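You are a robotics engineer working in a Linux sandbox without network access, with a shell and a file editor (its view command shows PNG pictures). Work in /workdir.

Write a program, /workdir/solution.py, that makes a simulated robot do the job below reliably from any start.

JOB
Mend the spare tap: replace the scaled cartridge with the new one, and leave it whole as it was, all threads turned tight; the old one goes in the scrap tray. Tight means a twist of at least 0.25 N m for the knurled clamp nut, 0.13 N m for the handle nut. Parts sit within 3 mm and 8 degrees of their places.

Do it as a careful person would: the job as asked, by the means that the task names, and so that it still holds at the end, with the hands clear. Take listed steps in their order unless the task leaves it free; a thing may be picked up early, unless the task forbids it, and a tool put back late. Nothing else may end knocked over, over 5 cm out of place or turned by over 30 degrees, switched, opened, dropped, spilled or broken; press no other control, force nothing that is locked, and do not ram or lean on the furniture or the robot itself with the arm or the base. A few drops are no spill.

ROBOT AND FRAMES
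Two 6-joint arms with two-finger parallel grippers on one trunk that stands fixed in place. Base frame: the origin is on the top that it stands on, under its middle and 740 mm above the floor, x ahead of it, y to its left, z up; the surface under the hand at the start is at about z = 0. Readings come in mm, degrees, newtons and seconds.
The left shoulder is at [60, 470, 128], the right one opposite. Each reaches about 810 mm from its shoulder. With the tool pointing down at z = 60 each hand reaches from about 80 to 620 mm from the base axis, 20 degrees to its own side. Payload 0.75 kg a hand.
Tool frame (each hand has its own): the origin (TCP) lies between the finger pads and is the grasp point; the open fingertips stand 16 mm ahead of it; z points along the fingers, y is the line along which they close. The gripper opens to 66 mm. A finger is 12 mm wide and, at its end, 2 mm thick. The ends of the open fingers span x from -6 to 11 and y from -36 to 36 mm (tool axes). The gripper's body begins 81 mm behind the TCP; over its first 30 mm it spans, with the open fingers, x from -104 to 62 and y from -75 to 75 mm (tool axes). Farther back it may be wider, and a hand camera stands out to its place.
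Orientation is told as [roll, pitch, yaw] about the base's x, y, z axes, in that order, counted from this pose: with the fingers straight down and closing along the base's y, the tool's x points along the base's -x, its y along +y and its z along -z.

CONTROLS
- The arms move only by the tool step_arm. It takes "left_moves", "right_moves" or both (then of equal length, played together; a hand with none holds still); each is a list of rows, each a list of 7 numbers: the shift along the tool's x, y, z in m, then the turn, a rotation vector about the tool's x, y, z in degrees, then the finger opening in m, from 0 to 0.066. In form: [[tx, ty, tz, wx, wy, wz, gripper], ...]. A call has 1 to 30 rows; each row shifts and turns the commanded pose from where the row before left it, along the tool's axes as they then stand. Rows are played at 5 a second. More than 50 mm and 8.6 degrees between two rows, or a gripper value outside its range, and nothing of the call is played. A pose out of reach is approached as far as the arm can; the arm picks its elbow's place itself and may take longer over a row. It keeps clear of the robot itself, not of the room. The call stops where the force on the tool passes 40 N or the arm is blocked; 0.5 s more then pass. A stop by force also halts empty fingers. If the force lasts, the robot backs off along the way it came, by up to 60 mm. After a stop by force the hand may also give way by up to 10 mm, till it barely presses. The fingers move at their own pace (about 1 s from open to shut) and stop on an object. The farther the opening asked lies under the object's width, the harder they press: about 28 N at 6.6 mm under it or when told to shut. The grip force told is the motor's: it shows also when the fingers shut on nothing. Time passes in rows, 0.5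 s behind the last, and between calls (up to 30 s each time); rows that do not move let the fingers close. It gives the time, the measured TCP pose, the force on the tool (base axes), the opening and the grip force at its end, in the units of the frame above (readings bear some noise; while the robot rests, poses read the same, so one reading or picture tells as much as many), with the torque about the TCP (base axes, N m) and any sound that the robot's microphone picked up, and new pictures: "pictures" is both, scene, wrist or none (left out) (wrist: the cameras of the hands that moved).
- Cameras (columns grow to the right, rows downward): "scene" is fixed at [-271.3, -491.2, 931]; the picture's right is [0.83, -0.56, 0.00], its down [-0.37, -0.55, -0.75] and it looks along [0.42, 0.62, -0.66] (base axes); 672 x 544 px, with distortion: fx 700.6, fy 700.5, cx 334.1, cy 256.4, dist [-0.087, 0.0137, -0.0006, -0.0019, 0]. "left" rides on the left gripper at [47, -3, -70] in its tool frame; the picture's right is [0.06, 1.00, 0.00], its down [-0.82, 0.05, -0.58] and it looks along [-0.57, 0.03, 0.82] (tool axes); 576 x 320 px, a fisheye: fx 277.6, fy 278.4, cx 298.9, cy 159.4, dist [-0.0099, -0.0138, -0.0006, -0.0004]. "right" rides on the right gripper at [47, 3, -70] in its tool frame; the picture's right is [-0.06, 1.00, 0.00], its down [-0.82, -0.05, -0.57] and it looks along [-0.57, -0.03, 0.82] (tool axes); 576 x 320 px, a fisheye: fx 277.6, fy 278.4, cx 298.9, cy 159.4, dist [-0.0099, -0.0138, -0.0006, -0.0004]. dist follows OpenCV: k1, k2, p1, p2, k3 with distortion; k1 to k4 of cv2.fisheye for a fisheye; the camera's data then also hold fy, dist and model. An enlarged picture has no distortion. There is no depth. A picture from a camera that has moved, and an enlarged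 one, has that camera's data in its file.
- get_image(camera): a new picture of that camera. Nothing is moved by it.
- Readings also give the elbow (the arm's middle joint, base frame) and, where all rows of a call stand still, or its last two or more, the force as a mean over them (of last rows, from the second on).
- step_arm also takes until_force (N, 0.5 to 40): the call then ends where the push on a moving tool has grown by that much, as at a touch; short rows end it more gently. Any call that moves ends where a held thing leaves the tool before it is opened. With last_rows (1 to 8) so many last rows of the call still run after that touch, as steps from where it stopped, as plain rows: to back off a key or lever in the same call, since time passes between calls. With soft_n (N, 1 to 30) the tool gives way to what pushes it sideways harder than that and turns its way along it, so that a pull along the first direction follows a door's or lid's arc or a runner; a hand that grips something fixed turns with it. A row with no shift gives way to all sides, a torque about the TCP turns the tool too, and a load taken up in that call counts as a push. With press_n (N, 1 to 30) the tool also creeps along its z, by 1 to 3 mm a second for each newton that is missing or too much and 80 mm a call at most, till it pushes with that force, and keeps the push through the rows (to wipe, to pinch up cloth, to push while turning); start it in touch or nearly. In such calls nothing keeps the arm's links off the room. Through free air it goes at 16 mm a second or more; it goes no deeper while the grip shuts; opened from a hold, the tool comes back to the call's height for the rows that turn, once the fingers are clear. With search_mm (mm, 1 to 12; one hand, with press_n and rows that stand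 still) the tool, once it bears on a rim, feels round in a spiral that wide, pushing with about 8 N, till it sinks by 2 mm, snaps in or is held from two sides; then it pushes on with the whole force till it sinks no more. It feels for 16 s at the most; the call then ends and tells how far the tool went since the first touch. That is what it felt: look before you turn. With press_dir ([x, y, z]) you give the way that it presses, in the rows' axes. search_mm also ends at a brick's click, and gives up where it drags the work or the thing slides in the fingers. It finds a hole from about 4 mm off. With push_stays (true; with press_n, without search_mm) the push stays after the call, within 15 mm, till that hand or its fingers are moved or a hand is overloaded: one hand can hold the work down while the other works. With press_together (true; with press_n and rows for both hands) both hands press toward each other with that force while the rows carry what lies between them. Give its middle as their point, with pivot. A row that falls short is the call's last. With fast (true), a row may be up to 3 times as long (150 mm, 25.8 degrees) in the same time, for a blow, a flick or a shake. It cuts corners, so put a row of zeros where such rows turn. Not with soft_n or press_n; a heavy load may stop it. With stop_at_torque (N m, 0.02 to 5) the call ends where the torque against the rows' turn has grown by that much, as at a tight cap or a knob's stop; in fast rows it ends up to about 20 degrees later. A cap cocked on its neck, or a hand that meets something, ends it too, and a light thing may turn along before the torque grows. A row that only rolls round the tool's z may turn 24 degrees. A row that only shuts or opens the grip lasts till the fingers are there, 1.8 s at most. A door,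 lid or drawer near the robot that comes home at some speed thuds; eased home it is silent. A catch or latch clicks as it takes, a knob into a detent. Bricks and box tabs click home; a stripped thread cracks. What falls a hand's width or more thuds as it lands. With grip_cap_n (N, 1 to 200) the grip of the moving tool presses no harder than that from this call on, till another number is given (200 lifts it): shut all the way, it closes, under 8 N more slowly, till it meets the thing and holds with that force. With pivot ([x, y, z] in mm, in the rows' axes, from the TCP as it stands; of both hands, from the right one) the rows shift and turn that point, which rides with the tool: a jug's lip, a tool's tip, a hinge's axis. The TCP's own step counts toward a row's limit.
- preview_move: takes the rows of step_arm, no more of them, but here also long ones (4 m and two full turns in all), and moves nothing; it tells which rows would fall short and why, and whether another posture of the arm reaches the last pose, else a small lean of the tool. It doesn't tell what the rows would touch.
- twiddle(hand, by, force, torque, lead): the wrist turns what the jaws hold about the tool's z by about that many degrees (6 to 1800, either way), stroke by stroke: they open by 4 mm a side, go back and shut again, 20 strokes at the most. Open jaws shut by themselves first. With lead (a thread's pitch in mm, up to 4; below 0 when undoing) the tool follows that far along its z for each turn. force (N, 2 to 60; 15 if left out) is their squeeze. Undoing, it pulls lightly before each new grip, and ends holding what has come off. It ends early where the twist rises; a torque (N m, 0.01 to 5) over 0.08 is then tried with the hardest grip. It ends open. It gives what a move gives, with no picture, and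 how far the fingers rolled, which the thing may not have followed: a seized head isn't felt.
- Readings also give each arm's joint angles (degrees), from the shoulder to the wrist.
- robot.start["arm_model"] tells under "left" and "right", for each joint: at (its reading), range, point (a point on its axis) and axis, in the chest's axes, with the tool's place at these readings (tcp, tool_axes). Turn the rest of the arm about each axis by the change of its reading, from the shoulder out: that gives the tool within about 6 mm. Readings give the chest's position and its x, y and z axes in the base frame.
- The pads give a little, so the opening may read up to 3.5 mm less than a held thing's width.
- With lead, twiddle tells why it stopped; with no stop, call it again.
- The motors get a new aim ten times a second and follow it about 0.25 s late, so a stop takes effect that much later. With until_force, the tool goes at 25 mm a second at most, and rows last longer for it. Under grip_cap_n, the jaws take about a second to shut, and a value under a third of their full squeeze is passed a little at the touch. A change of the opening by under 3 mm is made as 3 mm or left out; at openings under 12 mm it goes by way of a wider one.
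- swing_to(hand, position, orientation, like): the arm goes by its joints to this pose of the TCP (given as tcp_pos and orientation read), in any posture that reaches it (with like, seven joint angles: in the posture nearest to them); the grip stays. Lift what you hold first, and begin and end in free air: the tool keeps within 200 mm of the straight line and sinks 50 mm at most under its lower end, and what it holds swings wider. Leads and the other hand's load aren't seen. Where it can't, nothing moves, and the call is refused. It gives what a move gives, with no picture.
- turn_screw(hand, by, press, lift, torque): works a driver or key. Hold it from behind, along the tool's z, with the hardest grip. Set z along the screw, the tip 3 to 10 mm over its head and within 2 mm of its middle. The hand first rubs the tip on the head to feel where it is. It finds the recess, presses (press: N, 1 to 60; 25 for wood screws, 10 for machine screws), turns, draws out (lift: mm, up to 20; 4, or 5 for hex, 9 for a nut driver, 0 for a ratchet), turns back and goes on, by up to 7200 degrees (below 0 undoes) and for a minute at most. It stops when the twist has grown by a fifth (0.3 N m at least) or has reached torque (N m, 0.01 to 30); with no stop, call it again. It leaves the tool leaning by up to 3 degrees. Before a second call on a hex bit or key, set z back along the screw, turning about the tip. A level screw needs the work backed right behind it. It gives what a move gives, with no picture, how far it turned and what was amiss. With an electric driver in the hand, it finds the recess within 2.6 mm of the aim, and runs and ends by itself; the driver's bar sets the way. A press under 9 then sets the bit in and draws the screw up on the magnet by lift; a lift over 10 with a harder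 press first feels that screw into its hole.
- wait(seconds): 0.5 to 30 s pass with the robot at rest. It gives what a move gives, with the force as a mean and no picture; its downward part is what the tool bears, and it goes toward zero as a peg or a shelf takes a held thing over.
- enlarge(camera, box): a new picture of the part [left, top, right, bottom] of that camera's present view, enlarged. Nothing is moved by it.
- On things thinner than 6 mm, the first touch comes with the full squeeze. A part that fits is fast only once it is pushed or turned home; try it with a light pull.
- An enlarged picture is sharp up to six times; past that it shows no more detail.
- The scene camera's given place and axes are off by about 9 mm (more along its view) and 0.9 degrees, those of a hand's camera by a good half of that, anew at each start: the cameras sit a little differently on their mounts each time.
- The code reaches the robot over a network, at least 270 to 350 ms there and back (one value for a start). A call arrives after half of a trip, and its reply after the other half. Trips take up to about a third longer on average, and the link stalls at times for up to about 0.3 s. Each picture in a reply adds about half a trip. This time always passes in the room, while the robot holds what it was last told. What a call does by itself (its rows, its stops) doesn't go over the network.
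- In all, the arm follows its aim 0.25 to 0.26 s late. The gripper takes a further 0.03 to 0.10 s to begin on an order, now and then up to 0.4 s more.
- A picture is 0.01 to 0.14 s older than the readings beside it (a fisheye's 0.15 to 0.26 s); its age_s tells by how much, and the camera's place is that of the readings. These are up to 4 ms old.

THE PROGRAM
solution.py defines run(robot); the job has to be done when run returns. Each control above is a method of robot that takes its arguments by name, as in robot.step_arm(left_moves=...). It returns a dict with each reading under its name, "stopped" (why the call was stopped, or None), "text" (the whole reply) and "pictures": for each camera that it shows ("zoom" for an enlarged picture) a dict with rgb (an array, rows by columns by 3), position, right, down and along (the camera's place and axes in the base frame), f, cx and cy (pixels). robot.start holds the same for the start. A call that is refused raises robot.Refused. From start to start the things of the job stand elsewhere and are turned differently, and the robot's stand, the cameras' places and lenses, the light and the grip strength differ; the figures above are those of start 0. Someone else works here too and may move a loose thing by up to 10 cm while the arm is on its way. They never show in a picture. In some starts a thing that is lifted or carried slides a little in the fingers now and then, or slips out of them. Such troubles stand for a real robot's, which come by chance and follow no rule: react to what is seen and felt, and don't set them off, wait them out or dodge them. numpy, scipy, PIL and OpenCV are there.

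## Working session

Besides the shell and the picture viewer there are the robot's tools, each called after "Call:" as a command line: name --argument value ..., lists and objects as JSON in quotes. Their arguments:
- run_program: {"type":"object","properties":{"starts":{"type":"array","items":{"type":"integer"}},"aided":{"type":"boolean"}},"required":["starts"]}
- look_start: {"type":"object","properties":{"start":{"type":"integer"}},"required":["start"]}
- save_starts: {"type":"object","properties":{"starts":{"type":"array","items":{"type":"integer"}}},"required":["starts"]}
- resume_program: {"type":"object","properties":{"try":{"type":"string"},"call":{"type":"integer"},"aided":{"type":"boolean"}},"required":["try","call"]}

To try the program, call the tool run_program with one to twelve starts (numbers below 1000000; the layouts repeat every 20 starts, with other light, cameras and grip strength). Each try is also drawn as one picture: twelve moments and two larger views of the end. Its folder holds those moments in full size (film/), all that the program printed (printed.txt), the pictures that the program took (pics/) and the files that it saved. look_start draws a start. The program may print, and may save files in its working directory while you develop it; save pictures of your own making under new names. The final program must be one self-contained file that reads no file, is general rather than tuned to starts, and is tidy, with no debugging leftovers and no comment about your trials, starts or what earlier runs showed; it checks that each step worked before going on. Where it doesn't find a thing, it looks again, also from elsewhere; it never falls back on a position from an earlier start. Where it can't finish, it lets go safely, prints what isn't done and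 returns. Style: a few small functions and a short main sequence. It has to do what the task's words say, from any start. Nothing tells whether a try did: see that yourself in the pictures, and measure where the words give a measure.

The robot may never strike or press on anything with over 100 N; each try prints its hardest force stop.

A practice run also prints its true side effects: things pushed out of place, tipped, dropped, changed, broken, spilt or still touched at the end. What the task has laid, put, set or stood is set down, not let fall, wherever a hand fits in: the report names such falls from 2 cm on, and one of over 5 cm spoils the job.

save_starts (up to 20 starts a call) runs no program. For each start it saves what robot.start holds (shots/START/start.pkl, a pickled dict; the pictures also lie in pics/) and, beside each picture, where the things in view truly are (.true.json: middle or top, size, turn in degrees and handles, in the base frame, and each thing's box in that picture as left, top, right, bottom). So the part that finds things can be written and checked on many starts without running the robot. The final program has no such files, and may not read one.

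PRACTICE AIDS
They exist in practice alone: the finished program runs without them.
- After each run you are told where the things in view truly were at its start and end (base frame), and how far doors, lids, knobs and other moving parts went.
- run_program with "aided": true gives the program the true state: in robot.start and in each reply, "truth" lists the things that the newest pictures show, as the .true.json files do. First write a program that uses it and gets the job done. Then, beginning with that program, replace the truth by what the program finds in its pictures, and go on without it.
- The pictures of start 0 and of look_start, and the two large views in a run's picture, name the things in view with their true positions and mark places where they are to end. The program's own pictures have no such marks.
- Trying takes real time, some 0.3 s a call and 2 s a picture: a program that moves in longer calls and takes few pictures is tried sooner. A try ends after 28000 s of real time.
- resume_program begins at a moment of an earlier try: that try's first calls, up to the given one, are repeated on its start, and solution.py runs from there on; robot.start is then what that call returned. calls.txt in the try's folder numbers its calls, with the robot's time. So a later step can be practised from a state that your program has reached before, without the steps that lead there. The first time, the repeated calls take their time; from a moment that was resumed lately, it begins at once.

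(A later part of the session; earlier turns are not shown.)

Call:
run_program --starts '[20,24,26,30,32,33,34,35,36,37,38,39]' --aided true

```text
start 20: the program ran to its end; ended at 1404 s after 769 calls; force stops 0; side effects: none; picture: runs/035_start20/film.png
truly, at the start (base frame, mm): new cartridge middle [69.0, 69.0, 41.0], turned -1.0 degrees; tap handle middle [270.0, 237.0, 154.0], turned -180.0 degrees; dome cover middle [270.0, 202.0, 117.0], turned 180.0 degrees; handle nut middle [270.0, 203.0, 174.0], turned -180.0 degrees; scrap top [287.0, -13.0, 4.0], turned 125.0 degrees; spare tap body middle [270.0, 243.0, 58.0], turned 180.0 degrees; water filter base middle [270.0, -518.0, 34.0], turned -90.0 degrees; housing seal middle [405.0, -427.0, 19.0], turned -90.0 degrees; housing seal middle [405.0, -517.0, 19.0], turned -90.0 degrees; sediment cartridge middle [305.0, -282.0, 50.0], turned -90.0 degrees; seal rest middle [405.0, -517.0, 8.0], turned -90.0 degrees; carbon cartridge middle [205.0, -282.0, 50.0], turned -90.0 degrees; mineral cartridge middle [405.0, -282.0, 50.0], turned -90.0 degrees; housing seal middle [405.0, -607.0, 19.0], turned -90.0 degrees; leaflet middle [576.0, -517.0, 133.0], turned -90.0 degrees; flow knob middle [325.0, -203.0, 13.0], turned -90.0 degrees
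truly, at the end (base frame, mm): tap handle middle [271.0, 237.0, 154.0], turned 179.0 degrees; dome cover middle [270.0, 202.0, 117.0], turned -179.0 degrees; handle nut middle [270.0, 202.0, 174.0], turned -16.0 degrees; scaled cartridge middle [291.0, -14.0, 45.0], turned 176.0 degrees; scrap top [288.0, -14.0, 4.0], turned 125.0 degrees; spare tap body middle [270.0, 243.0, 58.0], turned 180.0 degrees; leaflet middle [524.0, 92.0, 133.0], turned -97.0 degrees; scrap tray middle [288.0, -14.0, 11.0], turned 125.0 degrees; water filter base middle [270.0, -518.0, 34.0], turned -90.0 degrees; housing seal middle [405.0, -427.0, 19.0], turned -90.0 degrees; housing seal middle [405.0, -517.0, 19.0], turned -90.0 degrees; sediment cartridge middle [305.0, -282.0, 50.0], turned -90.0 degrees; seal rest middle [405.0, -517.0, 8.0], turned -90.0 degrees; carbon cartridge middle [205.0, -282.0, 50.0], turned -90.0 degrees; mineral cartridge middle [405.0, -282.0, 50.0], turned -90.0 degrees; housing seal middle [405.0, -607.0, 19.0], turned -90.0 degrees

start 24: the program ran to its end; ended at 1878 s after 664 calls; force stops 0; side effects: none; picture: runs/035_start24/film.png
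truly, at the start (base frame, mm): new cartridge middle [154.0, 23.0, 41.0], turned -43.0 degrees; tap handle middle [270.0, 187.0, 154.0], turned -180.0 degrees; dome cover middle [270.0, 152.0, 117.0], turned 180.0 degrees; handle nut middle [270.0, 153.0, 174.0], turned -180.0 degrees; scrap top [299.0, -78.0, 4.0], turned 133.0 degrees; sediment cartridge middle [305.0, -332.0, 50.0], turned -90.0 degrees; leaflet middle [539.0, 229.0, 133.0], turned -92.0 degrees; water filter base middle [270.0, -568.0, 34.0], turned -90.0 degrees; carbon cartridge middle [205.0, -332.0, 50.0], turned -90.0 degrees; mineral cartridge middle [405.0, -332.0, 50.0], turned -90.0 degrees; housing seal middle [405.0, -477.0, 19.0], turned -90.0 degrees; housing seal middle [405.0, -567.0, 19.0], turned -90.0 degrees; seal rest middle [405.0, -567.0, 8.0], turned -90.0 degrees; leaflet middle [576.0, -567.0, 133.0], turned -90.0 degrees; housing seal middle [405.0, -658.0, 19.0], turned -90.0 degrees; spare tap body middle [270.0, 193.0, 58.0], turned 180.0 degrees
truly, at the end (base frame, mm): new cartridge middle [154.0, 23.0, 41.0], turned -43.0 degrees; stop ring middle [253.0, 399.0, 5.0], turned 90.0 degrees; tap handle middle [335.0, 378.0, 9.0], turned 34.0 degrees; knurled clamp nut middle [252.0, 484.0, 11.0], turned -91.0 degrees; dome cover middle [319.0, 481.0, 25.0], turned 90.0 degrees; handle nut middle [283.0, 441.0, 9.0], turned -87.0 degrees; scaled cartridge middle [295.0, -74.0, 45.0], turned 169.0 degrees; scrap top [299.0, -79.0, 4.0], turned 133.0 degrees; sediment cartridge middle [305.0, -332.0, 50.0], turned -90.0 degrees; spare tap body middle [270.0, 193.0, 58.0], turned -180.0 degrees; water filter base middle [270.0, -568.0, 34.0], turned -90.0 degrees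; carbon cartridge middle [205.0, -332.0, 50.0], turned -90.0 degrees; mineral cartridge middle [405.0, -332.0, 50.0], turned -90.0 degrees; housing seal middle [405.0, -477.0, 19.0], turned -90.0 degrees; housing seal middle [405.0, -567.0, 19.0], turned -90.0 degrees; seal rest middle [405.0, -567.0, 8.0], turned -90.0 degrees

start 26: the program ran to its end; ended at 1382 s after 804 calls; force stops 0; side effects: none; picture: runs/035_start26/film.png
truly, at the start (base frame, mm): new cartridge middle [128.0, -53.0, 41.0], turned 131.0 degrees; tap handle middle [270.0, 187.0, 154.0], turned -180.0 degrees; dome cover middle [270.0, 152.0, 117.0], turned 180.0 degrees; handle nut middle [270.0, 153.0, 174.0], turned -180.0 degrees; scrap top [338.0, -22.0, 4.0], turned -85.0 degrees; spare tap body middle [270.0, 193.0, 58.0], turned 180.0 degrees; sediment cartridge middle [305.0, -332.0, 50.0], turned -90.0 degrees; leaflet middle [545.0, 161.0, 133.0], turned -82.0 degrees; water filter base middle [270.0, -568.0, 34.0], turned -90.0 degrees; carbon cartridge middle [205.0, -332.0, 50.0], turned -90.0 degrees; housing seal middle [405.0, -477.0, 19.0], turned -90.0 degrees; mineral cartridge middle [405.0, -332.0, 50.0], turned -90.0 degrees; housing seal middle [405.0, -567.0, 19.0], turned -90.0 degrees; seal rest middle [405.0, -567.0, 8.0], turned -90.0 degrees; leaflet middle [576.0, -567.0, 133.0], turned -90.0 degrees; housing seal middle [405.0, -658.0, 19.0], turned -90.0 degrees
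truly, at the end (base frame, mm): tap handle middle [271.0, 187.0, 154.0], turned 180.0 degrees; dome cover middle [270.0, 152.0, 117.0], turned -180.0 degrees; handle nut middle [270.0, 152.0, 174.0], turned -14.0 degrees; scaled cartridge middle [338.0, -16.0, 45.0], turned -179.0 degrees; scrap top [338.0, -23.0, 4.0], turned -85.0 degrees; spare tap body middle [270.0, 193.0, 58.0], turned 180.0 degrees; scrap tray middle [338.0, -23.0, 11.0], turned -85.0 degrees; leaflet middle [545.0, 161.0, 133.0], turned -82.0 degrees; sediment cartridge middle [305.0, -332.0, 50.0], turned -90.0 degrees; water filter base middle [270.0, -568.0, 34.0], turned -90.0 degrees; carbon cartridge middle [205.0, -332.0, 50.0], turned -90.0 degrees; housing seal middle [405.0, -477.0, 19.0], turned -90.0 degrees; mineral cartridge middle [405.0, -332.0, 50.0], turned -90.0 degrees; housing seal middle [405.0, -567.0, 19.0], turned -90.0 degrees; seal rest middle [405.0, -567.0, 8.0], turned -90.0 degrees; leaflet middle [576.0, -567.0, 133.0], turned -90.0 degrees

start 30: the program ran to its end; ended at 1983 s after 712 calls; force stops 0; side effects: none; picture: runs/035_start30/film.png
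truly, at the start (base frame, mm): new cartridge middle [228.0, 84.0, 41.0], turned -152.0 degrees; tap handle middle [320.0, 237.0, 154.0], turned -180.0 degrees; dome cover middle [320.0, 202.0, 117.0], turned 180.0 degrees; handle nut middle [320.0, 203.0, 174.0], turned -180.0 degrees; scrap top [367.0, 1.0, 4.0], turned 32.0 degrees; spare tap body middle [320.0, 243.0, 58.0], turned 180.0 degrees; water filter base middle [320.0, -518.0, 34.0], turned -90.0 degrees; carbon cartridge middle [255.0, -282.0, 50.0], turned -90.0 degrees; sediment cartridge middle [355.0, -282.0, 50.0], turned -90.0 degrees; leaflet middle [572.0, 171.0, 133.0], turned -93.0 degrees; housing seal middle [455.0, -427.0, 19.0], turned -90.0 degrees; housing seal middle [455.0, -517.0, 19.0], turned -90.0 degrees; seal rest middle [455.0, -517.0, 8.0], turned -90.0 degrees; mineral cartridge middle [455.0, -282.0, 50.0], turned -90.0 degrees; housing seal middle [455.0, -607.0, 19.0], turned -90.0 degrees; leaflet middle [626.0, -517.0, 133.0], turned -90.0 degrees
truly, at the end (base frame, mm): new cartridge middle [228.0, 84.0, 41.0], turned -152.0 degrees; stop ring middle [307.0, 450.0, 5.0], turned 90.0 degrees; tap handle middle [387.0, 432.0, 9.0], turned 35.0 degrees; knurled clamp nut middle [306.0, 534.0, 11.0], turned -98.0 degrees; dome cover middle [373.0, 533.0, 25.0], turned 90.0 degrees; handle nut middle [337.0, 492.0, 9.0], turned -98.0 degrees; scaled cartridge middle [370.0, 0.0, 45.0], turned -175.0 degrees; scrap top [367.0, 0.0, 4.0], turned 32.0 degrees; water filter base middle [320.0, -518.0, 34.0], turned -90.0 degrees; spare tap body middle [320.0, 243.0, 58.0], turned 180.0 degrees; carbon cartridge middle [255.0, -282.0, 50.0], turned -90.0 degrees; sediment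 cartridge middle [355.0, -282.0, 50.0], turned -90.0 degrees; housing seal middle [455.0, -427.0, 19.0], turned -90.0 degrees; housing seal middle [455.0, -517.0, 19.0], turned -90.0 degrees; seal rest middle [455.0, -517.0, 8.0], turned -90.0 degrees; mineral cartridge middle [455.0, -282.0, 50.0], turned -90.0 degrees

start 32: the program ran to its end; ended at 1458 s after 804 calls; force stops 0; side effects: none; picture: runs/035_start32/film.png
truly, at the start (base frame, mm): new cartridge middle [116.0, 133.0, 41.0], turned 31.0 degrees; tap handle middle [270.0, 187.0, 154.0], turned -180.0 degrees; dome cover middle [270.0, 152.0, 117.0], turned 180.0 degrees; handle nut middle [270.0, 153.0, 174.0], turned -180.0 degrees; scrap top [285.0, -81.0, 4.0], turned 127.0 degrees; sediment cartridge middle [305.0, -332.0, 50.0], turned -90.0 degrees; water filter base middle [270.0, -568.0, 34.0], turned -90.0 degrees; carbon cartridge middle [205.0, -332.0, 50.0], turned -90.0 degrees; housing seal middle [405.0, -477.0, 19.0], turned -90.0 degrees; mineral cartridge middle [405.0, -332.0, 50.0], turned -90.0 degrees; housing seal middle [405.0, -567.0, 19.0], turned -90.0 degrees; seal rest middle [405.0, -567.0, 8.0], turned -90.0 degrees; housing seal middle [405.0, -658.0, 19.0], turned -90.0 degrees; leaflet middle [576.0, -567.0, 133.0], turned -90.0 degrees; spare tap body middle [270.0, 193.0, 58.0], turned 180.0 degrees; flow knob middle [325.0, -253.0, 13.0], turned -90.0 degrees
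truly, at the end (base frame, mm): tap handle middle [269.0, 187.0, 154.0], turned 179.0 degrees; dome cover middle [270.0, 153.0, 117.0], turned -180.0 degrees; handle nut middle [270.0, 153.0, 174.0], turned -18.0 degrees; scaled cartridge middle [284.0, -78.0, 45.0], turned 173.0 degrees; scrap top [285.0, -82.0, 4.0], turned 127.0 degrees; spare tap body middle [270.0, 193.0, 58.0], turned 180.0 degrees; leaflet middle [521.0, 160.0, 133.0], turned -91.0 degrees; sediment cartridge middle [305.0, -332.0, 50.0], turned -90.0 degrees; scrap tray middle [285.0, -82.0, 11.0], turned 127.0 degrees; water filter base middle [270.0, -568.0, 34.0], turned -90.0 degrees; carbon cartridge middle [205.0, -332.0, 50.0], turned -90.0 degrees; housing seal middle [405.0, -477.0, 19.0], turned -90.0 degrees; mineral cartridge middle [405.0, -332.0, 50.0], turned -90.0 degrees; housing seal middle [405.0, -567.0, 19.0], turned -90.0 degrees; seal rest middle [405.0, -567.0, 8.0], turned -90.0 degrees; housing seal middle [405.0, -658.0, 19.0], turned -90.0 degrees

start 33: the program ran to its end; ended at 1799 s after 600 calls; force stops 0; side effects: none; picture: runs/035_start33/film.png
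truly, at the start (base frame, mm): new cartridge middle [165.0, -1.0, 41.0], turned 175.0 degrees; tap handle middle [270.0, 187.0, 154.0], turned -180.0 degrees; dome cover middle [270.0, 152.0, 117.0], turned 180.0 degrees; handle nut middle [270.0, 153.0, 174.0], turned -180.0 degrees; scrap top [292.0, -111.0, 4.0], turned 130.0 degrees; sediment cartridge middle [305.0, -332.0, 50.0], turned -90.0 degrees; spare tap body middle [270.0, 193.0, 58.0], turned 180.0 degrees; water filter base middle [270.0, -568.0, 34.0], turned -90.0 degrees; carbon cartridge middle [205.0, -332.0, 50.0], turned -90.0 degrees; mineral cartridge middle [405.0, -332.0, 50.0], turned -90.0 degrees; housing seal middle [405.0, -477.0, 19.0], turned -90.0 degrees; leaflet middle [499.0, 102.0, 133.0], turned -95.0 degrees; housing seal middle [405.0, -567.0, 19.0], turned -90.0 degrees; seal rest middle [405.0, -567.0, 8.0], turned -90.0 degrees; leaflet middle [576.0, -567.0, 133.0], turned -90.0 degrees; housing seal middle [405.0, -658.0, 19.0], turned -90.0 degrees
truly, at the end (base frame, mm): new cartridge middle [165.0, -1.0, 41.0], turned 175.0 degrees; stop ring middle [254.0, 397.0, 5.0], turned 90.0 degrees; tap handle middle [337.0, 382.0, 9.0], turned 35.0 degrees; knurled clamp nut middle [269.0, 151.0, 121.0], turned -27.0 degrees; dome cover middle [319.0, 482.0, 25.0], turned 90.0 degrees; handle nut middle [285.0, 442.0, 9.0], turned -85.0 degrees; scaled cartridge middle [269.0, 154.0, 133.0], turned -177.0 degrees; scrap top [292.0, -111.0, 4.0], turned 130.0 degrees; sediment cartridge middle [305.0, -332.0, 50.0], turned -90.0 degrees; spare tap body middle [267.0, 192.0, 58.0], turned -178.0 degrees; water filter base middle [270.0, -568.0, 34.0], turned -90.0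 degrees; carbon cartridge middle [205.0, -332.0, 50.0], turned -90.0 degrees; mineral cartridge middle [405.0, -332.0, 50.0], turned -90.0 degrees; housing seal middle [405.0, -477.0, 19.0], turned -90.0 degrees; housing seal middle [405.0, -567.0, 19.0], turned -90.0 degrees; seal rest middle [405.0, -567.0, 8.0], turned -90.0 degrees

start 34: the program ran to its end; ended at 1764 s after 664 calls; force stops 0; side effects: none; picture: runs/035_start34/film.png
truly, at the start (base frame, mm): new cartridge middle [148.0, 34.0, 41.0], turned 169.0 degrees; tap handle middle [270.0, 237.0, 154.0], turned -180.0 degrees; dome cover middle [270.0, 202.0, 117.0], turned 180.0 degrees; handle nut middle [270.0, 203.0, 174.0], turned -180.0 degrees; scrap top [285.0, 8.0, 4.0], turned -88.0 degrees; leaflet middle [505.0, 258.0, 133.0], turned -80.0 degrees; water filter base middle [270.0, -518.0, 34.0], turned -90.0 degrees; spare tap body middle [270.0, 243.0, 58.0], turned 180.0 degrees; housing seal middle [405.0, -427.0, 19.0], turned -90.0 degrees; housing seal middle [405.0, -517.0, 19.0], turned -90.0 degrees; sediment cartridge middle [305.0, -282.0, 50.0], turned -90.0 degrees; seal rest middle [405.0, -517.0, 8.0], turned -90.0 degrees; carbon cartridge middle [205.0, -282.0, 50.0], turned -90.0 degrees; mineral cartridge middle [405.0, -282.0, 50.0], turned -90.0 degrees; housing seal middle [405.0, -607.0, 19.0], turned -90.0 degrees; leaflet middle [576.0, -517.0, 133.0], turned -90.0 degrees
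truly, at the end (base frame, mm): new cartridge middle [148.0, 34.0, 41.0], turned 169.0 degrees; stop ring middle [252.0, 447.0, 5.0], turned 90.0 degrees; tap handle middle [64.0, 168.0, 14.0], turned 23.0 degrees; knurled clamp nut middle [253.0, 532.0, 11.0], turned -89.0 degrees; dome cover middle [318.0, 532.0, 25.0], turned 90.0 degrees; scaled cartridge middle [281.0, 17.0, 45.0], turned 176.0 degrees; scrap top [285.0, 8.0, 4.0], turned -88.0 degrees; water filter base middle [270.0, -518.0, 34.0], turned -90.0 degrees; spare tap body middle [270.0, 243.0, 58.0], turned 180.0 degrees; housing seal middle [405.0, -427.0, 19.0], turned -90.0 degrees; housing seal middle [405.0, -517.0, 19.0], turned -90.0 degrees; sediment cartridge middle [305.0, -282.0, 50.0], turned -90.0 degrees; seal rest middle [405.0, -517.0, 8.0], turned -90.0 degrees; carbon cartridge middle [205.0, -282.0, 50.0], turned -90.0 degrees; mineral cartridge middle [405.0, -282.0, 50.0], turned -90.0 degrees; housing seal middle [405.0, -607.0, 19.0], turned -90.0 degrees

start 35: the program ran to its end; ended at 1860 s after 689 calls; force stops 0; side effects: none; picture: runs/035_start35/film.png
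truly, at the start (base frame, mm): new cartridge middle [171.0, 22.0, 41.0], turned 54.0 degrees; tap handle middle [270.0, 187.0, 154.0], turned -180.0 degrees; dome cover middle [270.0, 152.0, 117.0], turned 180.0 degrees; handle nut middle [270.0, 153.0, 174.0], turned -180.0 degrees; scrap top [310.0, -29.0, 4.0], turned -117.0 degrees; sediment cartridge middle [305.0, -332.0, 50.0], turned -90.0 degrees; water filter base middle [270.0, -568.0, 34.0], turned -90.0 degrees; carbon cartridge middle [205.0, -332.0, 50.0], turned -90.0 degrees; leaflet middle [550.0, 220.0, 133.0], turned -79.0 degrees; mineral cartridge middle [405.0, -332.0, 50.0], turned -90.0 degrees; housing seal middle [405.0, -477.0, 19.0], turned -90.0 degrees; housing seal middle [405.0, -567.0, 19.0], turned -90.0 degrees; spare tap body middle [270.0, 193.0, 58.0], turned 180.0 degrees; seal rest middle [405.0, -567.0, 8.0], turned -90.0 degrees; leaflet middle [576.0, -567.0, 133.0], turned -90.0 degrees; housing seal middle [405.0, -658.0, 19.0], turned -90.0 degrees
truly, at the end (base frame, mm): new cartridge middle [171.0, 22.0, 41.0], turned 54.0 degrees; stop ring middle [255.0, 398.0, 5.0], turned 90.0 degrees; tap handle middle [337.0, 381.0, 9.0], turned 34.0 degrees; knurled clamp nut middle [256.0, 481.0, 11.0], turned -99.0 degrees; dome cover middle [321.0, 482.0, 25.0], turned 90.0 degrees; handle nut middle [286.0, 442.0, 9.0], turned -86.0 degrees; scaled cartridge middle [306.0, -26.0, 45.0], turned 173.0 degrees; scrap top [310.0, -30.0, 4.0], turned -117.0 degrees; sediment cartridge middle [305.0, -332.0, 50.0], turned -90.0 degrees; spare tap body middle [270.0, 193.0, 58.0], turned 180.0 degrees; water filter base middle [270.0, -568.0, 34.0], turned -90.0 degrees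; carbon cartridge middle [205.0, -332.0, 50.0], turned -90.0 degrees; housing seal middle [405.0, -477.0, 19.0], turned -90.0 degrees; mineral cartridge middle [405.0, -332.0, 50.0], turned -90.0 degrees; housing seal middle [405.0, -567.0, 19.0], turned -90.0 degrees; seal rest middle [405.0, -567.0, 8.0], turned -90.0 degrees

start 36: the program ran to its end; ended at 1355 s after 765 calls; force stops 0; side effects: none; picture: runs/035_start36/film.png
truly, at the start (base frame, mm): new cartridge middle [135.0, 90.0, 41.0], turned 161.0 degrees; tap handle middle [270.0, 237.0, 154.0], turned -180.0 degrees; dome cover middle [270.0, 202.0, 117.0], turned 180.0 degrees; handle nut middle [270.0, 203.0, 174.0], turned -180.0 degrees; scrap top [259.0, 28.0, 4.0], turned 177.0 degrees; water filter base middle [270.0, -518.0, 34.0], turned -90.0 degrees; housing seal middle [405.0, -427.0, 19.0], turned -90.0 degrees; housing seal middle [405.0, -517.0, 19.0], turned -90.0 degrees; sediment cartridge middle [305.0, -282.0, 50.0], turned -90.0 degrees; seal rest middle [405.0, -517.0, 8.0], turned -90.0 degrees; carbon cartridge middle [205.0, -282.0, 50.0], turned -90.0 degrees; mineral cartridge middle [405.0, -282.0, 50.0], turned -90.0 degrees; housing seal middle [405.0, -607.0, 19.0], turned -90.0 degrees; spare tap body middle [270.0, 243.0, 58.0], turned 180.0 degrees; leaflet middle [576.0, -517.0, 133.0], turned -90.0 degrees; leaflet middle [503.0, 180.0, 133.0], turned -93.0 degrees
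truly, at the end (base frame, mm): tap handle middle [270.0, 237.0, 154.0], turned 179.0 degrees; dome cover middle [269.0, 202.0, 117.0], turned 179.0 degrees; handle nut middle [269.0, 202.0, 174.0], turned -36.0 degrees; scaled cartridge middle [259.0, 35.0, 45.0], turned 175.0 degrees; scrap top [259.0, 28.0, 4.0], turned 177.0 degrees; spare tap body middle [269.0, 243.0, 58.0], turned 180.0 degrees; leaflet middle [503.0, 180.0, 133.0], turned -93.0 degrees; scrap tray middle [259.0, 28.0, 11.0], turned 177.0 degrees; water filter base middle [270.0, -518.0, 34.0], turned -90.0 degrees; housing seal middle [405.0, -427.0, 19.0], turned -90.0 degrees; housing seal middle [405.0, -517.0, 19.0], turned -90.0 degrees; sediment cartridge middle [305.0, -282.0, 50.0], turned -90.0 degrees; seal rest middle [405.0, -517.0, 8.0], turned -90.0 degrees; carbon cartridge middle [205.0, -282.0, 50.0], turned -90.0 degrees; mineral cartridge middle [405.0, -282.0, 50.0], turned -90.0 degrees; housing seal middle [405.0, -607.0, 19.0], turned -90.0 degrees

start 37: the program ran to its end; ended at 1330 s after 802 calls; force stops 0; side effects: none; picture: runs/035_start37/film.png
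truly, at the start (base frame, mm): new cartridge middle [244.0, -3.0, 41.0], turned 26.0 degrees; tap handle middle [270.0, 187.0, 154.0], turned -180.0 degrees; dome cover middle [270.0, 152.0, 117.0], turned 180.0 degrees; handle nut middle [270.0, 153.0, 174.0], turned -180.0 degrees; scrap top [345.0, -19.0, 4.0], turned -100.0 degrees; spare tap body middle [270.0, 193.0, 58.0], turned 180.0 degrees; sediment cartridge middle [305.0, -332.0, 50.0], turned -90.0 degrees; water filter base middle [270.0, -568.0, 34.0], turned -90.0 degrees; carbon cartridge middle [205.0, -332.0, 50.0], turned -90.0 degrees; housing seal middle [405.0, -477.0, 19.0], turned -90.0 degrees; mineral cartridge middle [405.0, -332.0, 50.0], turned -90.0 degrees; leaflet middle [568.0, 176.0, 133.0], turned -85.0 degrees; housing seal middle [405.0, -567.0, 19.0], turned -90.0 degrees; seal rest middle [405.0, -567.0, 8.0], turned -90.0 degrees; leaflet middle [576.0, -567.0, 133.0], turned -90.0 degrees; housing seal middle [405.0, -658.0, 19.0], turned -90.0 degrees
truly, at the end (base frame, mm): tap handle middle [271.0, 187.0, 154.0], turned 179.0 degrees; dome cover middle [270.0, 152.0, 117.0], turned -179.0 degrees; handle nut middle [270.0, 152.0, 174.0], turned -15.0 degrees; scaled cartridge middle [341.0, -10.0, 45.0], turned -180.0 degrees; scrap top [345.0, -19.0, 4.0], turned -100.0 degrees; spare tap body middle [270.0, 193.0, 58.0], turned -180.0 degrees; scrap tray middle [345.0, -19.0, 11.0], turned -100.0 degrees; sediment cartridge middle [305.0, -332.0, 50.0], turned -90.0 degrees; water filter base middle [270.0, -568.0, 34.0], turned -90.0 degrees; leaflet middle [568.0, 176.0, 133.0], turned -85.0 degrees; carbon cartridge middle [205.0, -332.0, 50.0], turned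 -90.0 degrees; housing seal middle [405.0, -477.0, 19.0], turned -90.0 degrees; mineral cartridge middle [405.0, -332.0, 50.0], turned -90.0 degrees; housing seal middle [405.0, -567.0, 19.0], turned -90.0 degrees; seal rest middle [405.0, -567.0, 8.0], turned -90.0 degrees; leaflet middle [576.0, -567.0, 133.0], turned -90.0 degrees

start 38: the program ran to its end; ended at 1624 s after 945 calls; force stops 0; side effects: none; picture: runs/035_start38/film.png
truly, at the start (base frame, mm): new cartridge middle [101.0, 46.0, 41.0], turned 108.0 degrees; tap handle middle [270.0, 187.0, 154.0], turned -180.0 degrees; dome cover middle [270.0, 152.0, 117.0], turned 180.0 degrees; handle nut middle [270.0, 153.0, 174.0], turned -180.0 degrees; scrap top [323.0, -38.0, 4.0], turned -68.0 degrees; sediment cartridge middle [305.0, -332.0, 50.0], turned -90.0 degrees; water filter base middle [270.0, -568.0, 34.0], turned -90.0 degrees; carbon cartridge middle [205.0, -332.0, 50.0], turned -90.0 degrees; mineral cartridge middle [405.0, -332.0, 50.0], turned -90.0 degrees; leaflet middle [503.0, 278.0, 133.0], turned -80.0 degrees; housing seal middle [405.0, -477.0, 19.0], turned -90.0 degrees; spare tap body middle [270.0, 193.0, 58.0], turned 180.0 degrees; housing seal middle [405.0, -567.0, 19.0], turned -90.0 degrees; seal rest middle [405.0, -567.0, 8.0], turned -90.0 degrees; leaflet middle [576.0, -567.0, 133.0], turned -90.0 degrees; housing seal middle [405.0, -658.0, 19.0], turned -90.0 degrees
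truly, at the end (base frame, mm): tap handle middle [271.0, 187.0, 154.0], turned 179.0 degrees; dome cover middle [270.0, 152.0, 117.0], turned -180.0 degrees; handle nut middle [270.0, 152.0, 174.0], turned -13.0 degrees; scaled cartridge middle [324.0, -40.0, 45.0], turned 178.0 degrees; scrap top [323.0, -39.0, 4.0], turned -68.0 degrees; spare tap body middle [270.0, 193.0, 58.0], turned 180.0 degrees; scrap tray middle [323.0, -39.0, 11.0], turned -68.0 degrees; leaflet middle [503.0, 278.0, 133.0], turned -80.0 degrees; sediment cartridge middle [305.0, -332.0, 50.0], turned -90.0 degrees; water filter base middle [270.0, -568.0, 34.0], turned -90.0 degrees; carbon cartridge middle [205.0, -332.0, 50.0], turned -90.0 degrees; mineral cartridge middle [405.0, -332.0, 50.0], turned -90.0 degrees; housing seal middle [405.0, -477.0, 19.0], turned -90.0 degrees; housing seal middle [405.0, -567.0, 19.0], turned -90.0 degrees; seal rest middle [405.0, -567.0, 8.0], turned -90.0 degrees; leaflet middle [576.0, -567.0, 133.0], turned -90.0 degrees

start 39: the program ran to its end; ended at 1555 s after 866 calls; force stops 0; side effects: none; picture: runs/035_start39/film.png
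truly, at the start (base frame, mm): new cartridge middle [100.0, 96.0, 41.0], turned -179.0 degrees; tap handle middle [270.0, 187.0, 154.0], turned -180.0 degrees; dome cover middle [270.0, 152.0, 117.0], turned 180.0 degrees; handle nut middle [270.0, 153.0, 174.0], turned -180.0 degrees; scrap top [276.0, -46.0, 4.0], turned -80.0 degrees; sediment cartridge middle [305.0, -332.0, 50.0], turned -90.0 degrees; water filter base middle [270.0, -568.0, 34.0], turned -90.0 degrees; carbon cartridge middle [205.0, -332.0, 50.0], turned -90.0 degrees; spare tap body middle [270.0, 193.0, 58.0], turned 180.0 degrees; mineral cartridge middle [405.0, -332.0, 50.0], turned -90.0 degrees; housing seal middle [405.0, -477.0, 19.0], turned -90.0 degrees; leaflet middle [508.0, 259.0, 133.0], turned -91.0 degrees; housing seal middle [405.0, -567.0, 19.0], turned -90.0 degrees; seal rest middle [405.0, -567.0, 8.0], turned -90.0 degrees; leaflet middle [576.0, -567.0, 133.0], turned -90.0 degrees; housing seal middle [405.0, -658.0, 19.0], turned -90.0 degrees
truly, at the end (base frame, mm): tap handle middle [270.0, 187.0, 154.0], turned 180.0 degrees; dome cover middle [270.0, 152.0, 117.0], turned -180.0 degrees; handle nut middle [270.0, 152.0, 174.0], turned 23.0 degrees; scaled cartridge middle [274.0, -40.0, 45.0], turned 174.0 degrees; scrap top [276.0, -47.0, 4.0], turned -80.0 degrees; spare tap body middle [270.0, 193.0, 58.0], turned 180.0 degrees; leaflet middle [508.0, 259.0, 133.0], turned -91.0 degrees; scrap tray middle [276.0, -47.0, 11.0], turned -80.0 degrees; sediment cartridge middle [305.0, -332.0, 50.0], turned -90.0 degrees; water filter base middle [270.0, -568.0, 34.0], turned -90.0 degrees; carbon cartridge middle [205.0, -332.0, 50.0], turned -90.0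 degrees; mineral cartridge middle [405.0, -332.0, 50.0], turned -90.0 degrees; housing seal middle [405.0, -477.0, 19.0], turned -90.0 degrees; housing seal middle [405.0, -567.0, 19.0], turned -90.0 degrees; seal rest middle [405.0, -567.0, 8.0], turned -90.0 degrees; leaflet middle [576.0, -567.0, 133.0], turned -90.0 degrees
```

```bash
cd /workdir; ls; ls runs | tail -15; cat dev/ev.sh
```

```text
dev
pics
runs
shots
solution.py
start0
tmp
034_start3
034_start7
034_start8
035_start20
035_start24
035_start26
035_start30
035_start32
035_start33
035_start34
035_start35
035_start36
035_start37
035_start38
035_start39
#!/bin/sh
cd /workdir; for d in runs/${1}_*/; do echo "== $d $(wc -l < ${d}calls.txt) calls $(grep -cE '^(DONE|Done)' ${d}out.txt) done"; grep -E "^Mishap|^  # |^FAILED|^Not done|^[A-Za-z]*Error" ${d}out.txt | grep -vE "heard: (pop|snap)'\]" | sed 's/; the commanded pose is now the measured one//; s/hardest press[^,]*,[^,]*,//' | cut -c1-${2:-150} | head -${3:-8}; done
```

```bash
cd /workdir; sh dev/ev.sh 035 2>&1 | head -150
```

```text
== runs/035_start20/ 769 calls 1 done
== runs/035_start24/ 664 calls 0 done
Mishap: the new cartridge was not found.
Mishap: the new cartridge was not found.
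Mishap: the new cartridge was not found.
Mishap: the new cartridge was not found.
Mishap: the new cartridge was not found.
Mishap: the new cartridge was not found.
Not done: refit the new cartridge, refit the clamp nut, refit the stop ring, refit the dome cover, refit the handle, refit the handle nut.
== runs/035_start26/ 804 calls 1 done
== runs/035_start30/ 712 calls 0 done
Mishap: the new cartridge was not found.
Mishap: the new cartridge was not found.
Mishap: the new cartridge was not found.
Mishap: the new cartridge was not found.
Mishap: the new cartridge was not found.
Mishap: the new cartridge was not found.
Not done: refit the new cartridge, refit the clamp nut, refit the stop ring, refit the dome cover, refit the handle, refit the handle nut.
== runs/035_start32/ 804 calls 1 done
== runs/035_start33/ 600 calls 0 done
  # 263 step_arm ['stopped in row 8 (left hand): the held thing left the tool']
Mishap: the arm was stopped (stopped in row 8 (left hand): the held thing left the tool).
  # 287 step_arm ['stopped in row 6 (left hand): the held thing left the tool']
Mishap: the arm was stopped (stopped in row 6 (left hand): the held thing left the tool).
Mishap: the clamp nut was not found.
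Mishap: the clamp nut was not found.
Mishap: the clamp nut was not found.
Mishap: the clamp nut was not found.
== runs/035_start34/ 664 calls 0 done
  # 138 step_arm ['stopped in row 7 (left hand): the held thing left the tool']
Mishap: the arm was stopped (stopped in row 7 (left hand): the held thing left the tool).
Mishap: the new cartridge was not found.
Mishap: the new cartridge was not found.
Mishap: the new cartridge was not found.
Mishap: the new cartridge was not found.
Mishap: the new cartridge was not found.
Mishap: the new cartridge was not found.
== runs/035_start35/ 689 calls 0 done
Mishap: the new cartridge was not found.
Mishap: the new cartridge was not found.
Mishap: the new cartridge was not found.
Mishap: the new cartridge was not found.
Mishap: the new cartridge was not found.
Mishap: the new cartridge was not found.
Not done: refit the new cartridge, refit the clamp nut, refit the stop ring, refit the dome cover, refit the handle, refit the handle nut.
== runs/035_start36/ 765 calls 1 done
== runs/035_start37/ 802 calls 1 done
== runs/035_start38/ 945 calls 1 done
  # 286 step_arm ['stopped in row 6 (left hand): the held thing left the tool']
Mishap: the arm was stopped (stopped in row 6 (left hand): the held thing left the tool).
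  # 621 step_arm ["left hand out of reach, approached as far as the arm can: row 1 (row 1: the arm can't take that pose from this posture; short by 0.
== runs/035_start39/ 866 calls 1 done
Mishap: the handle nut is not where it was.
```

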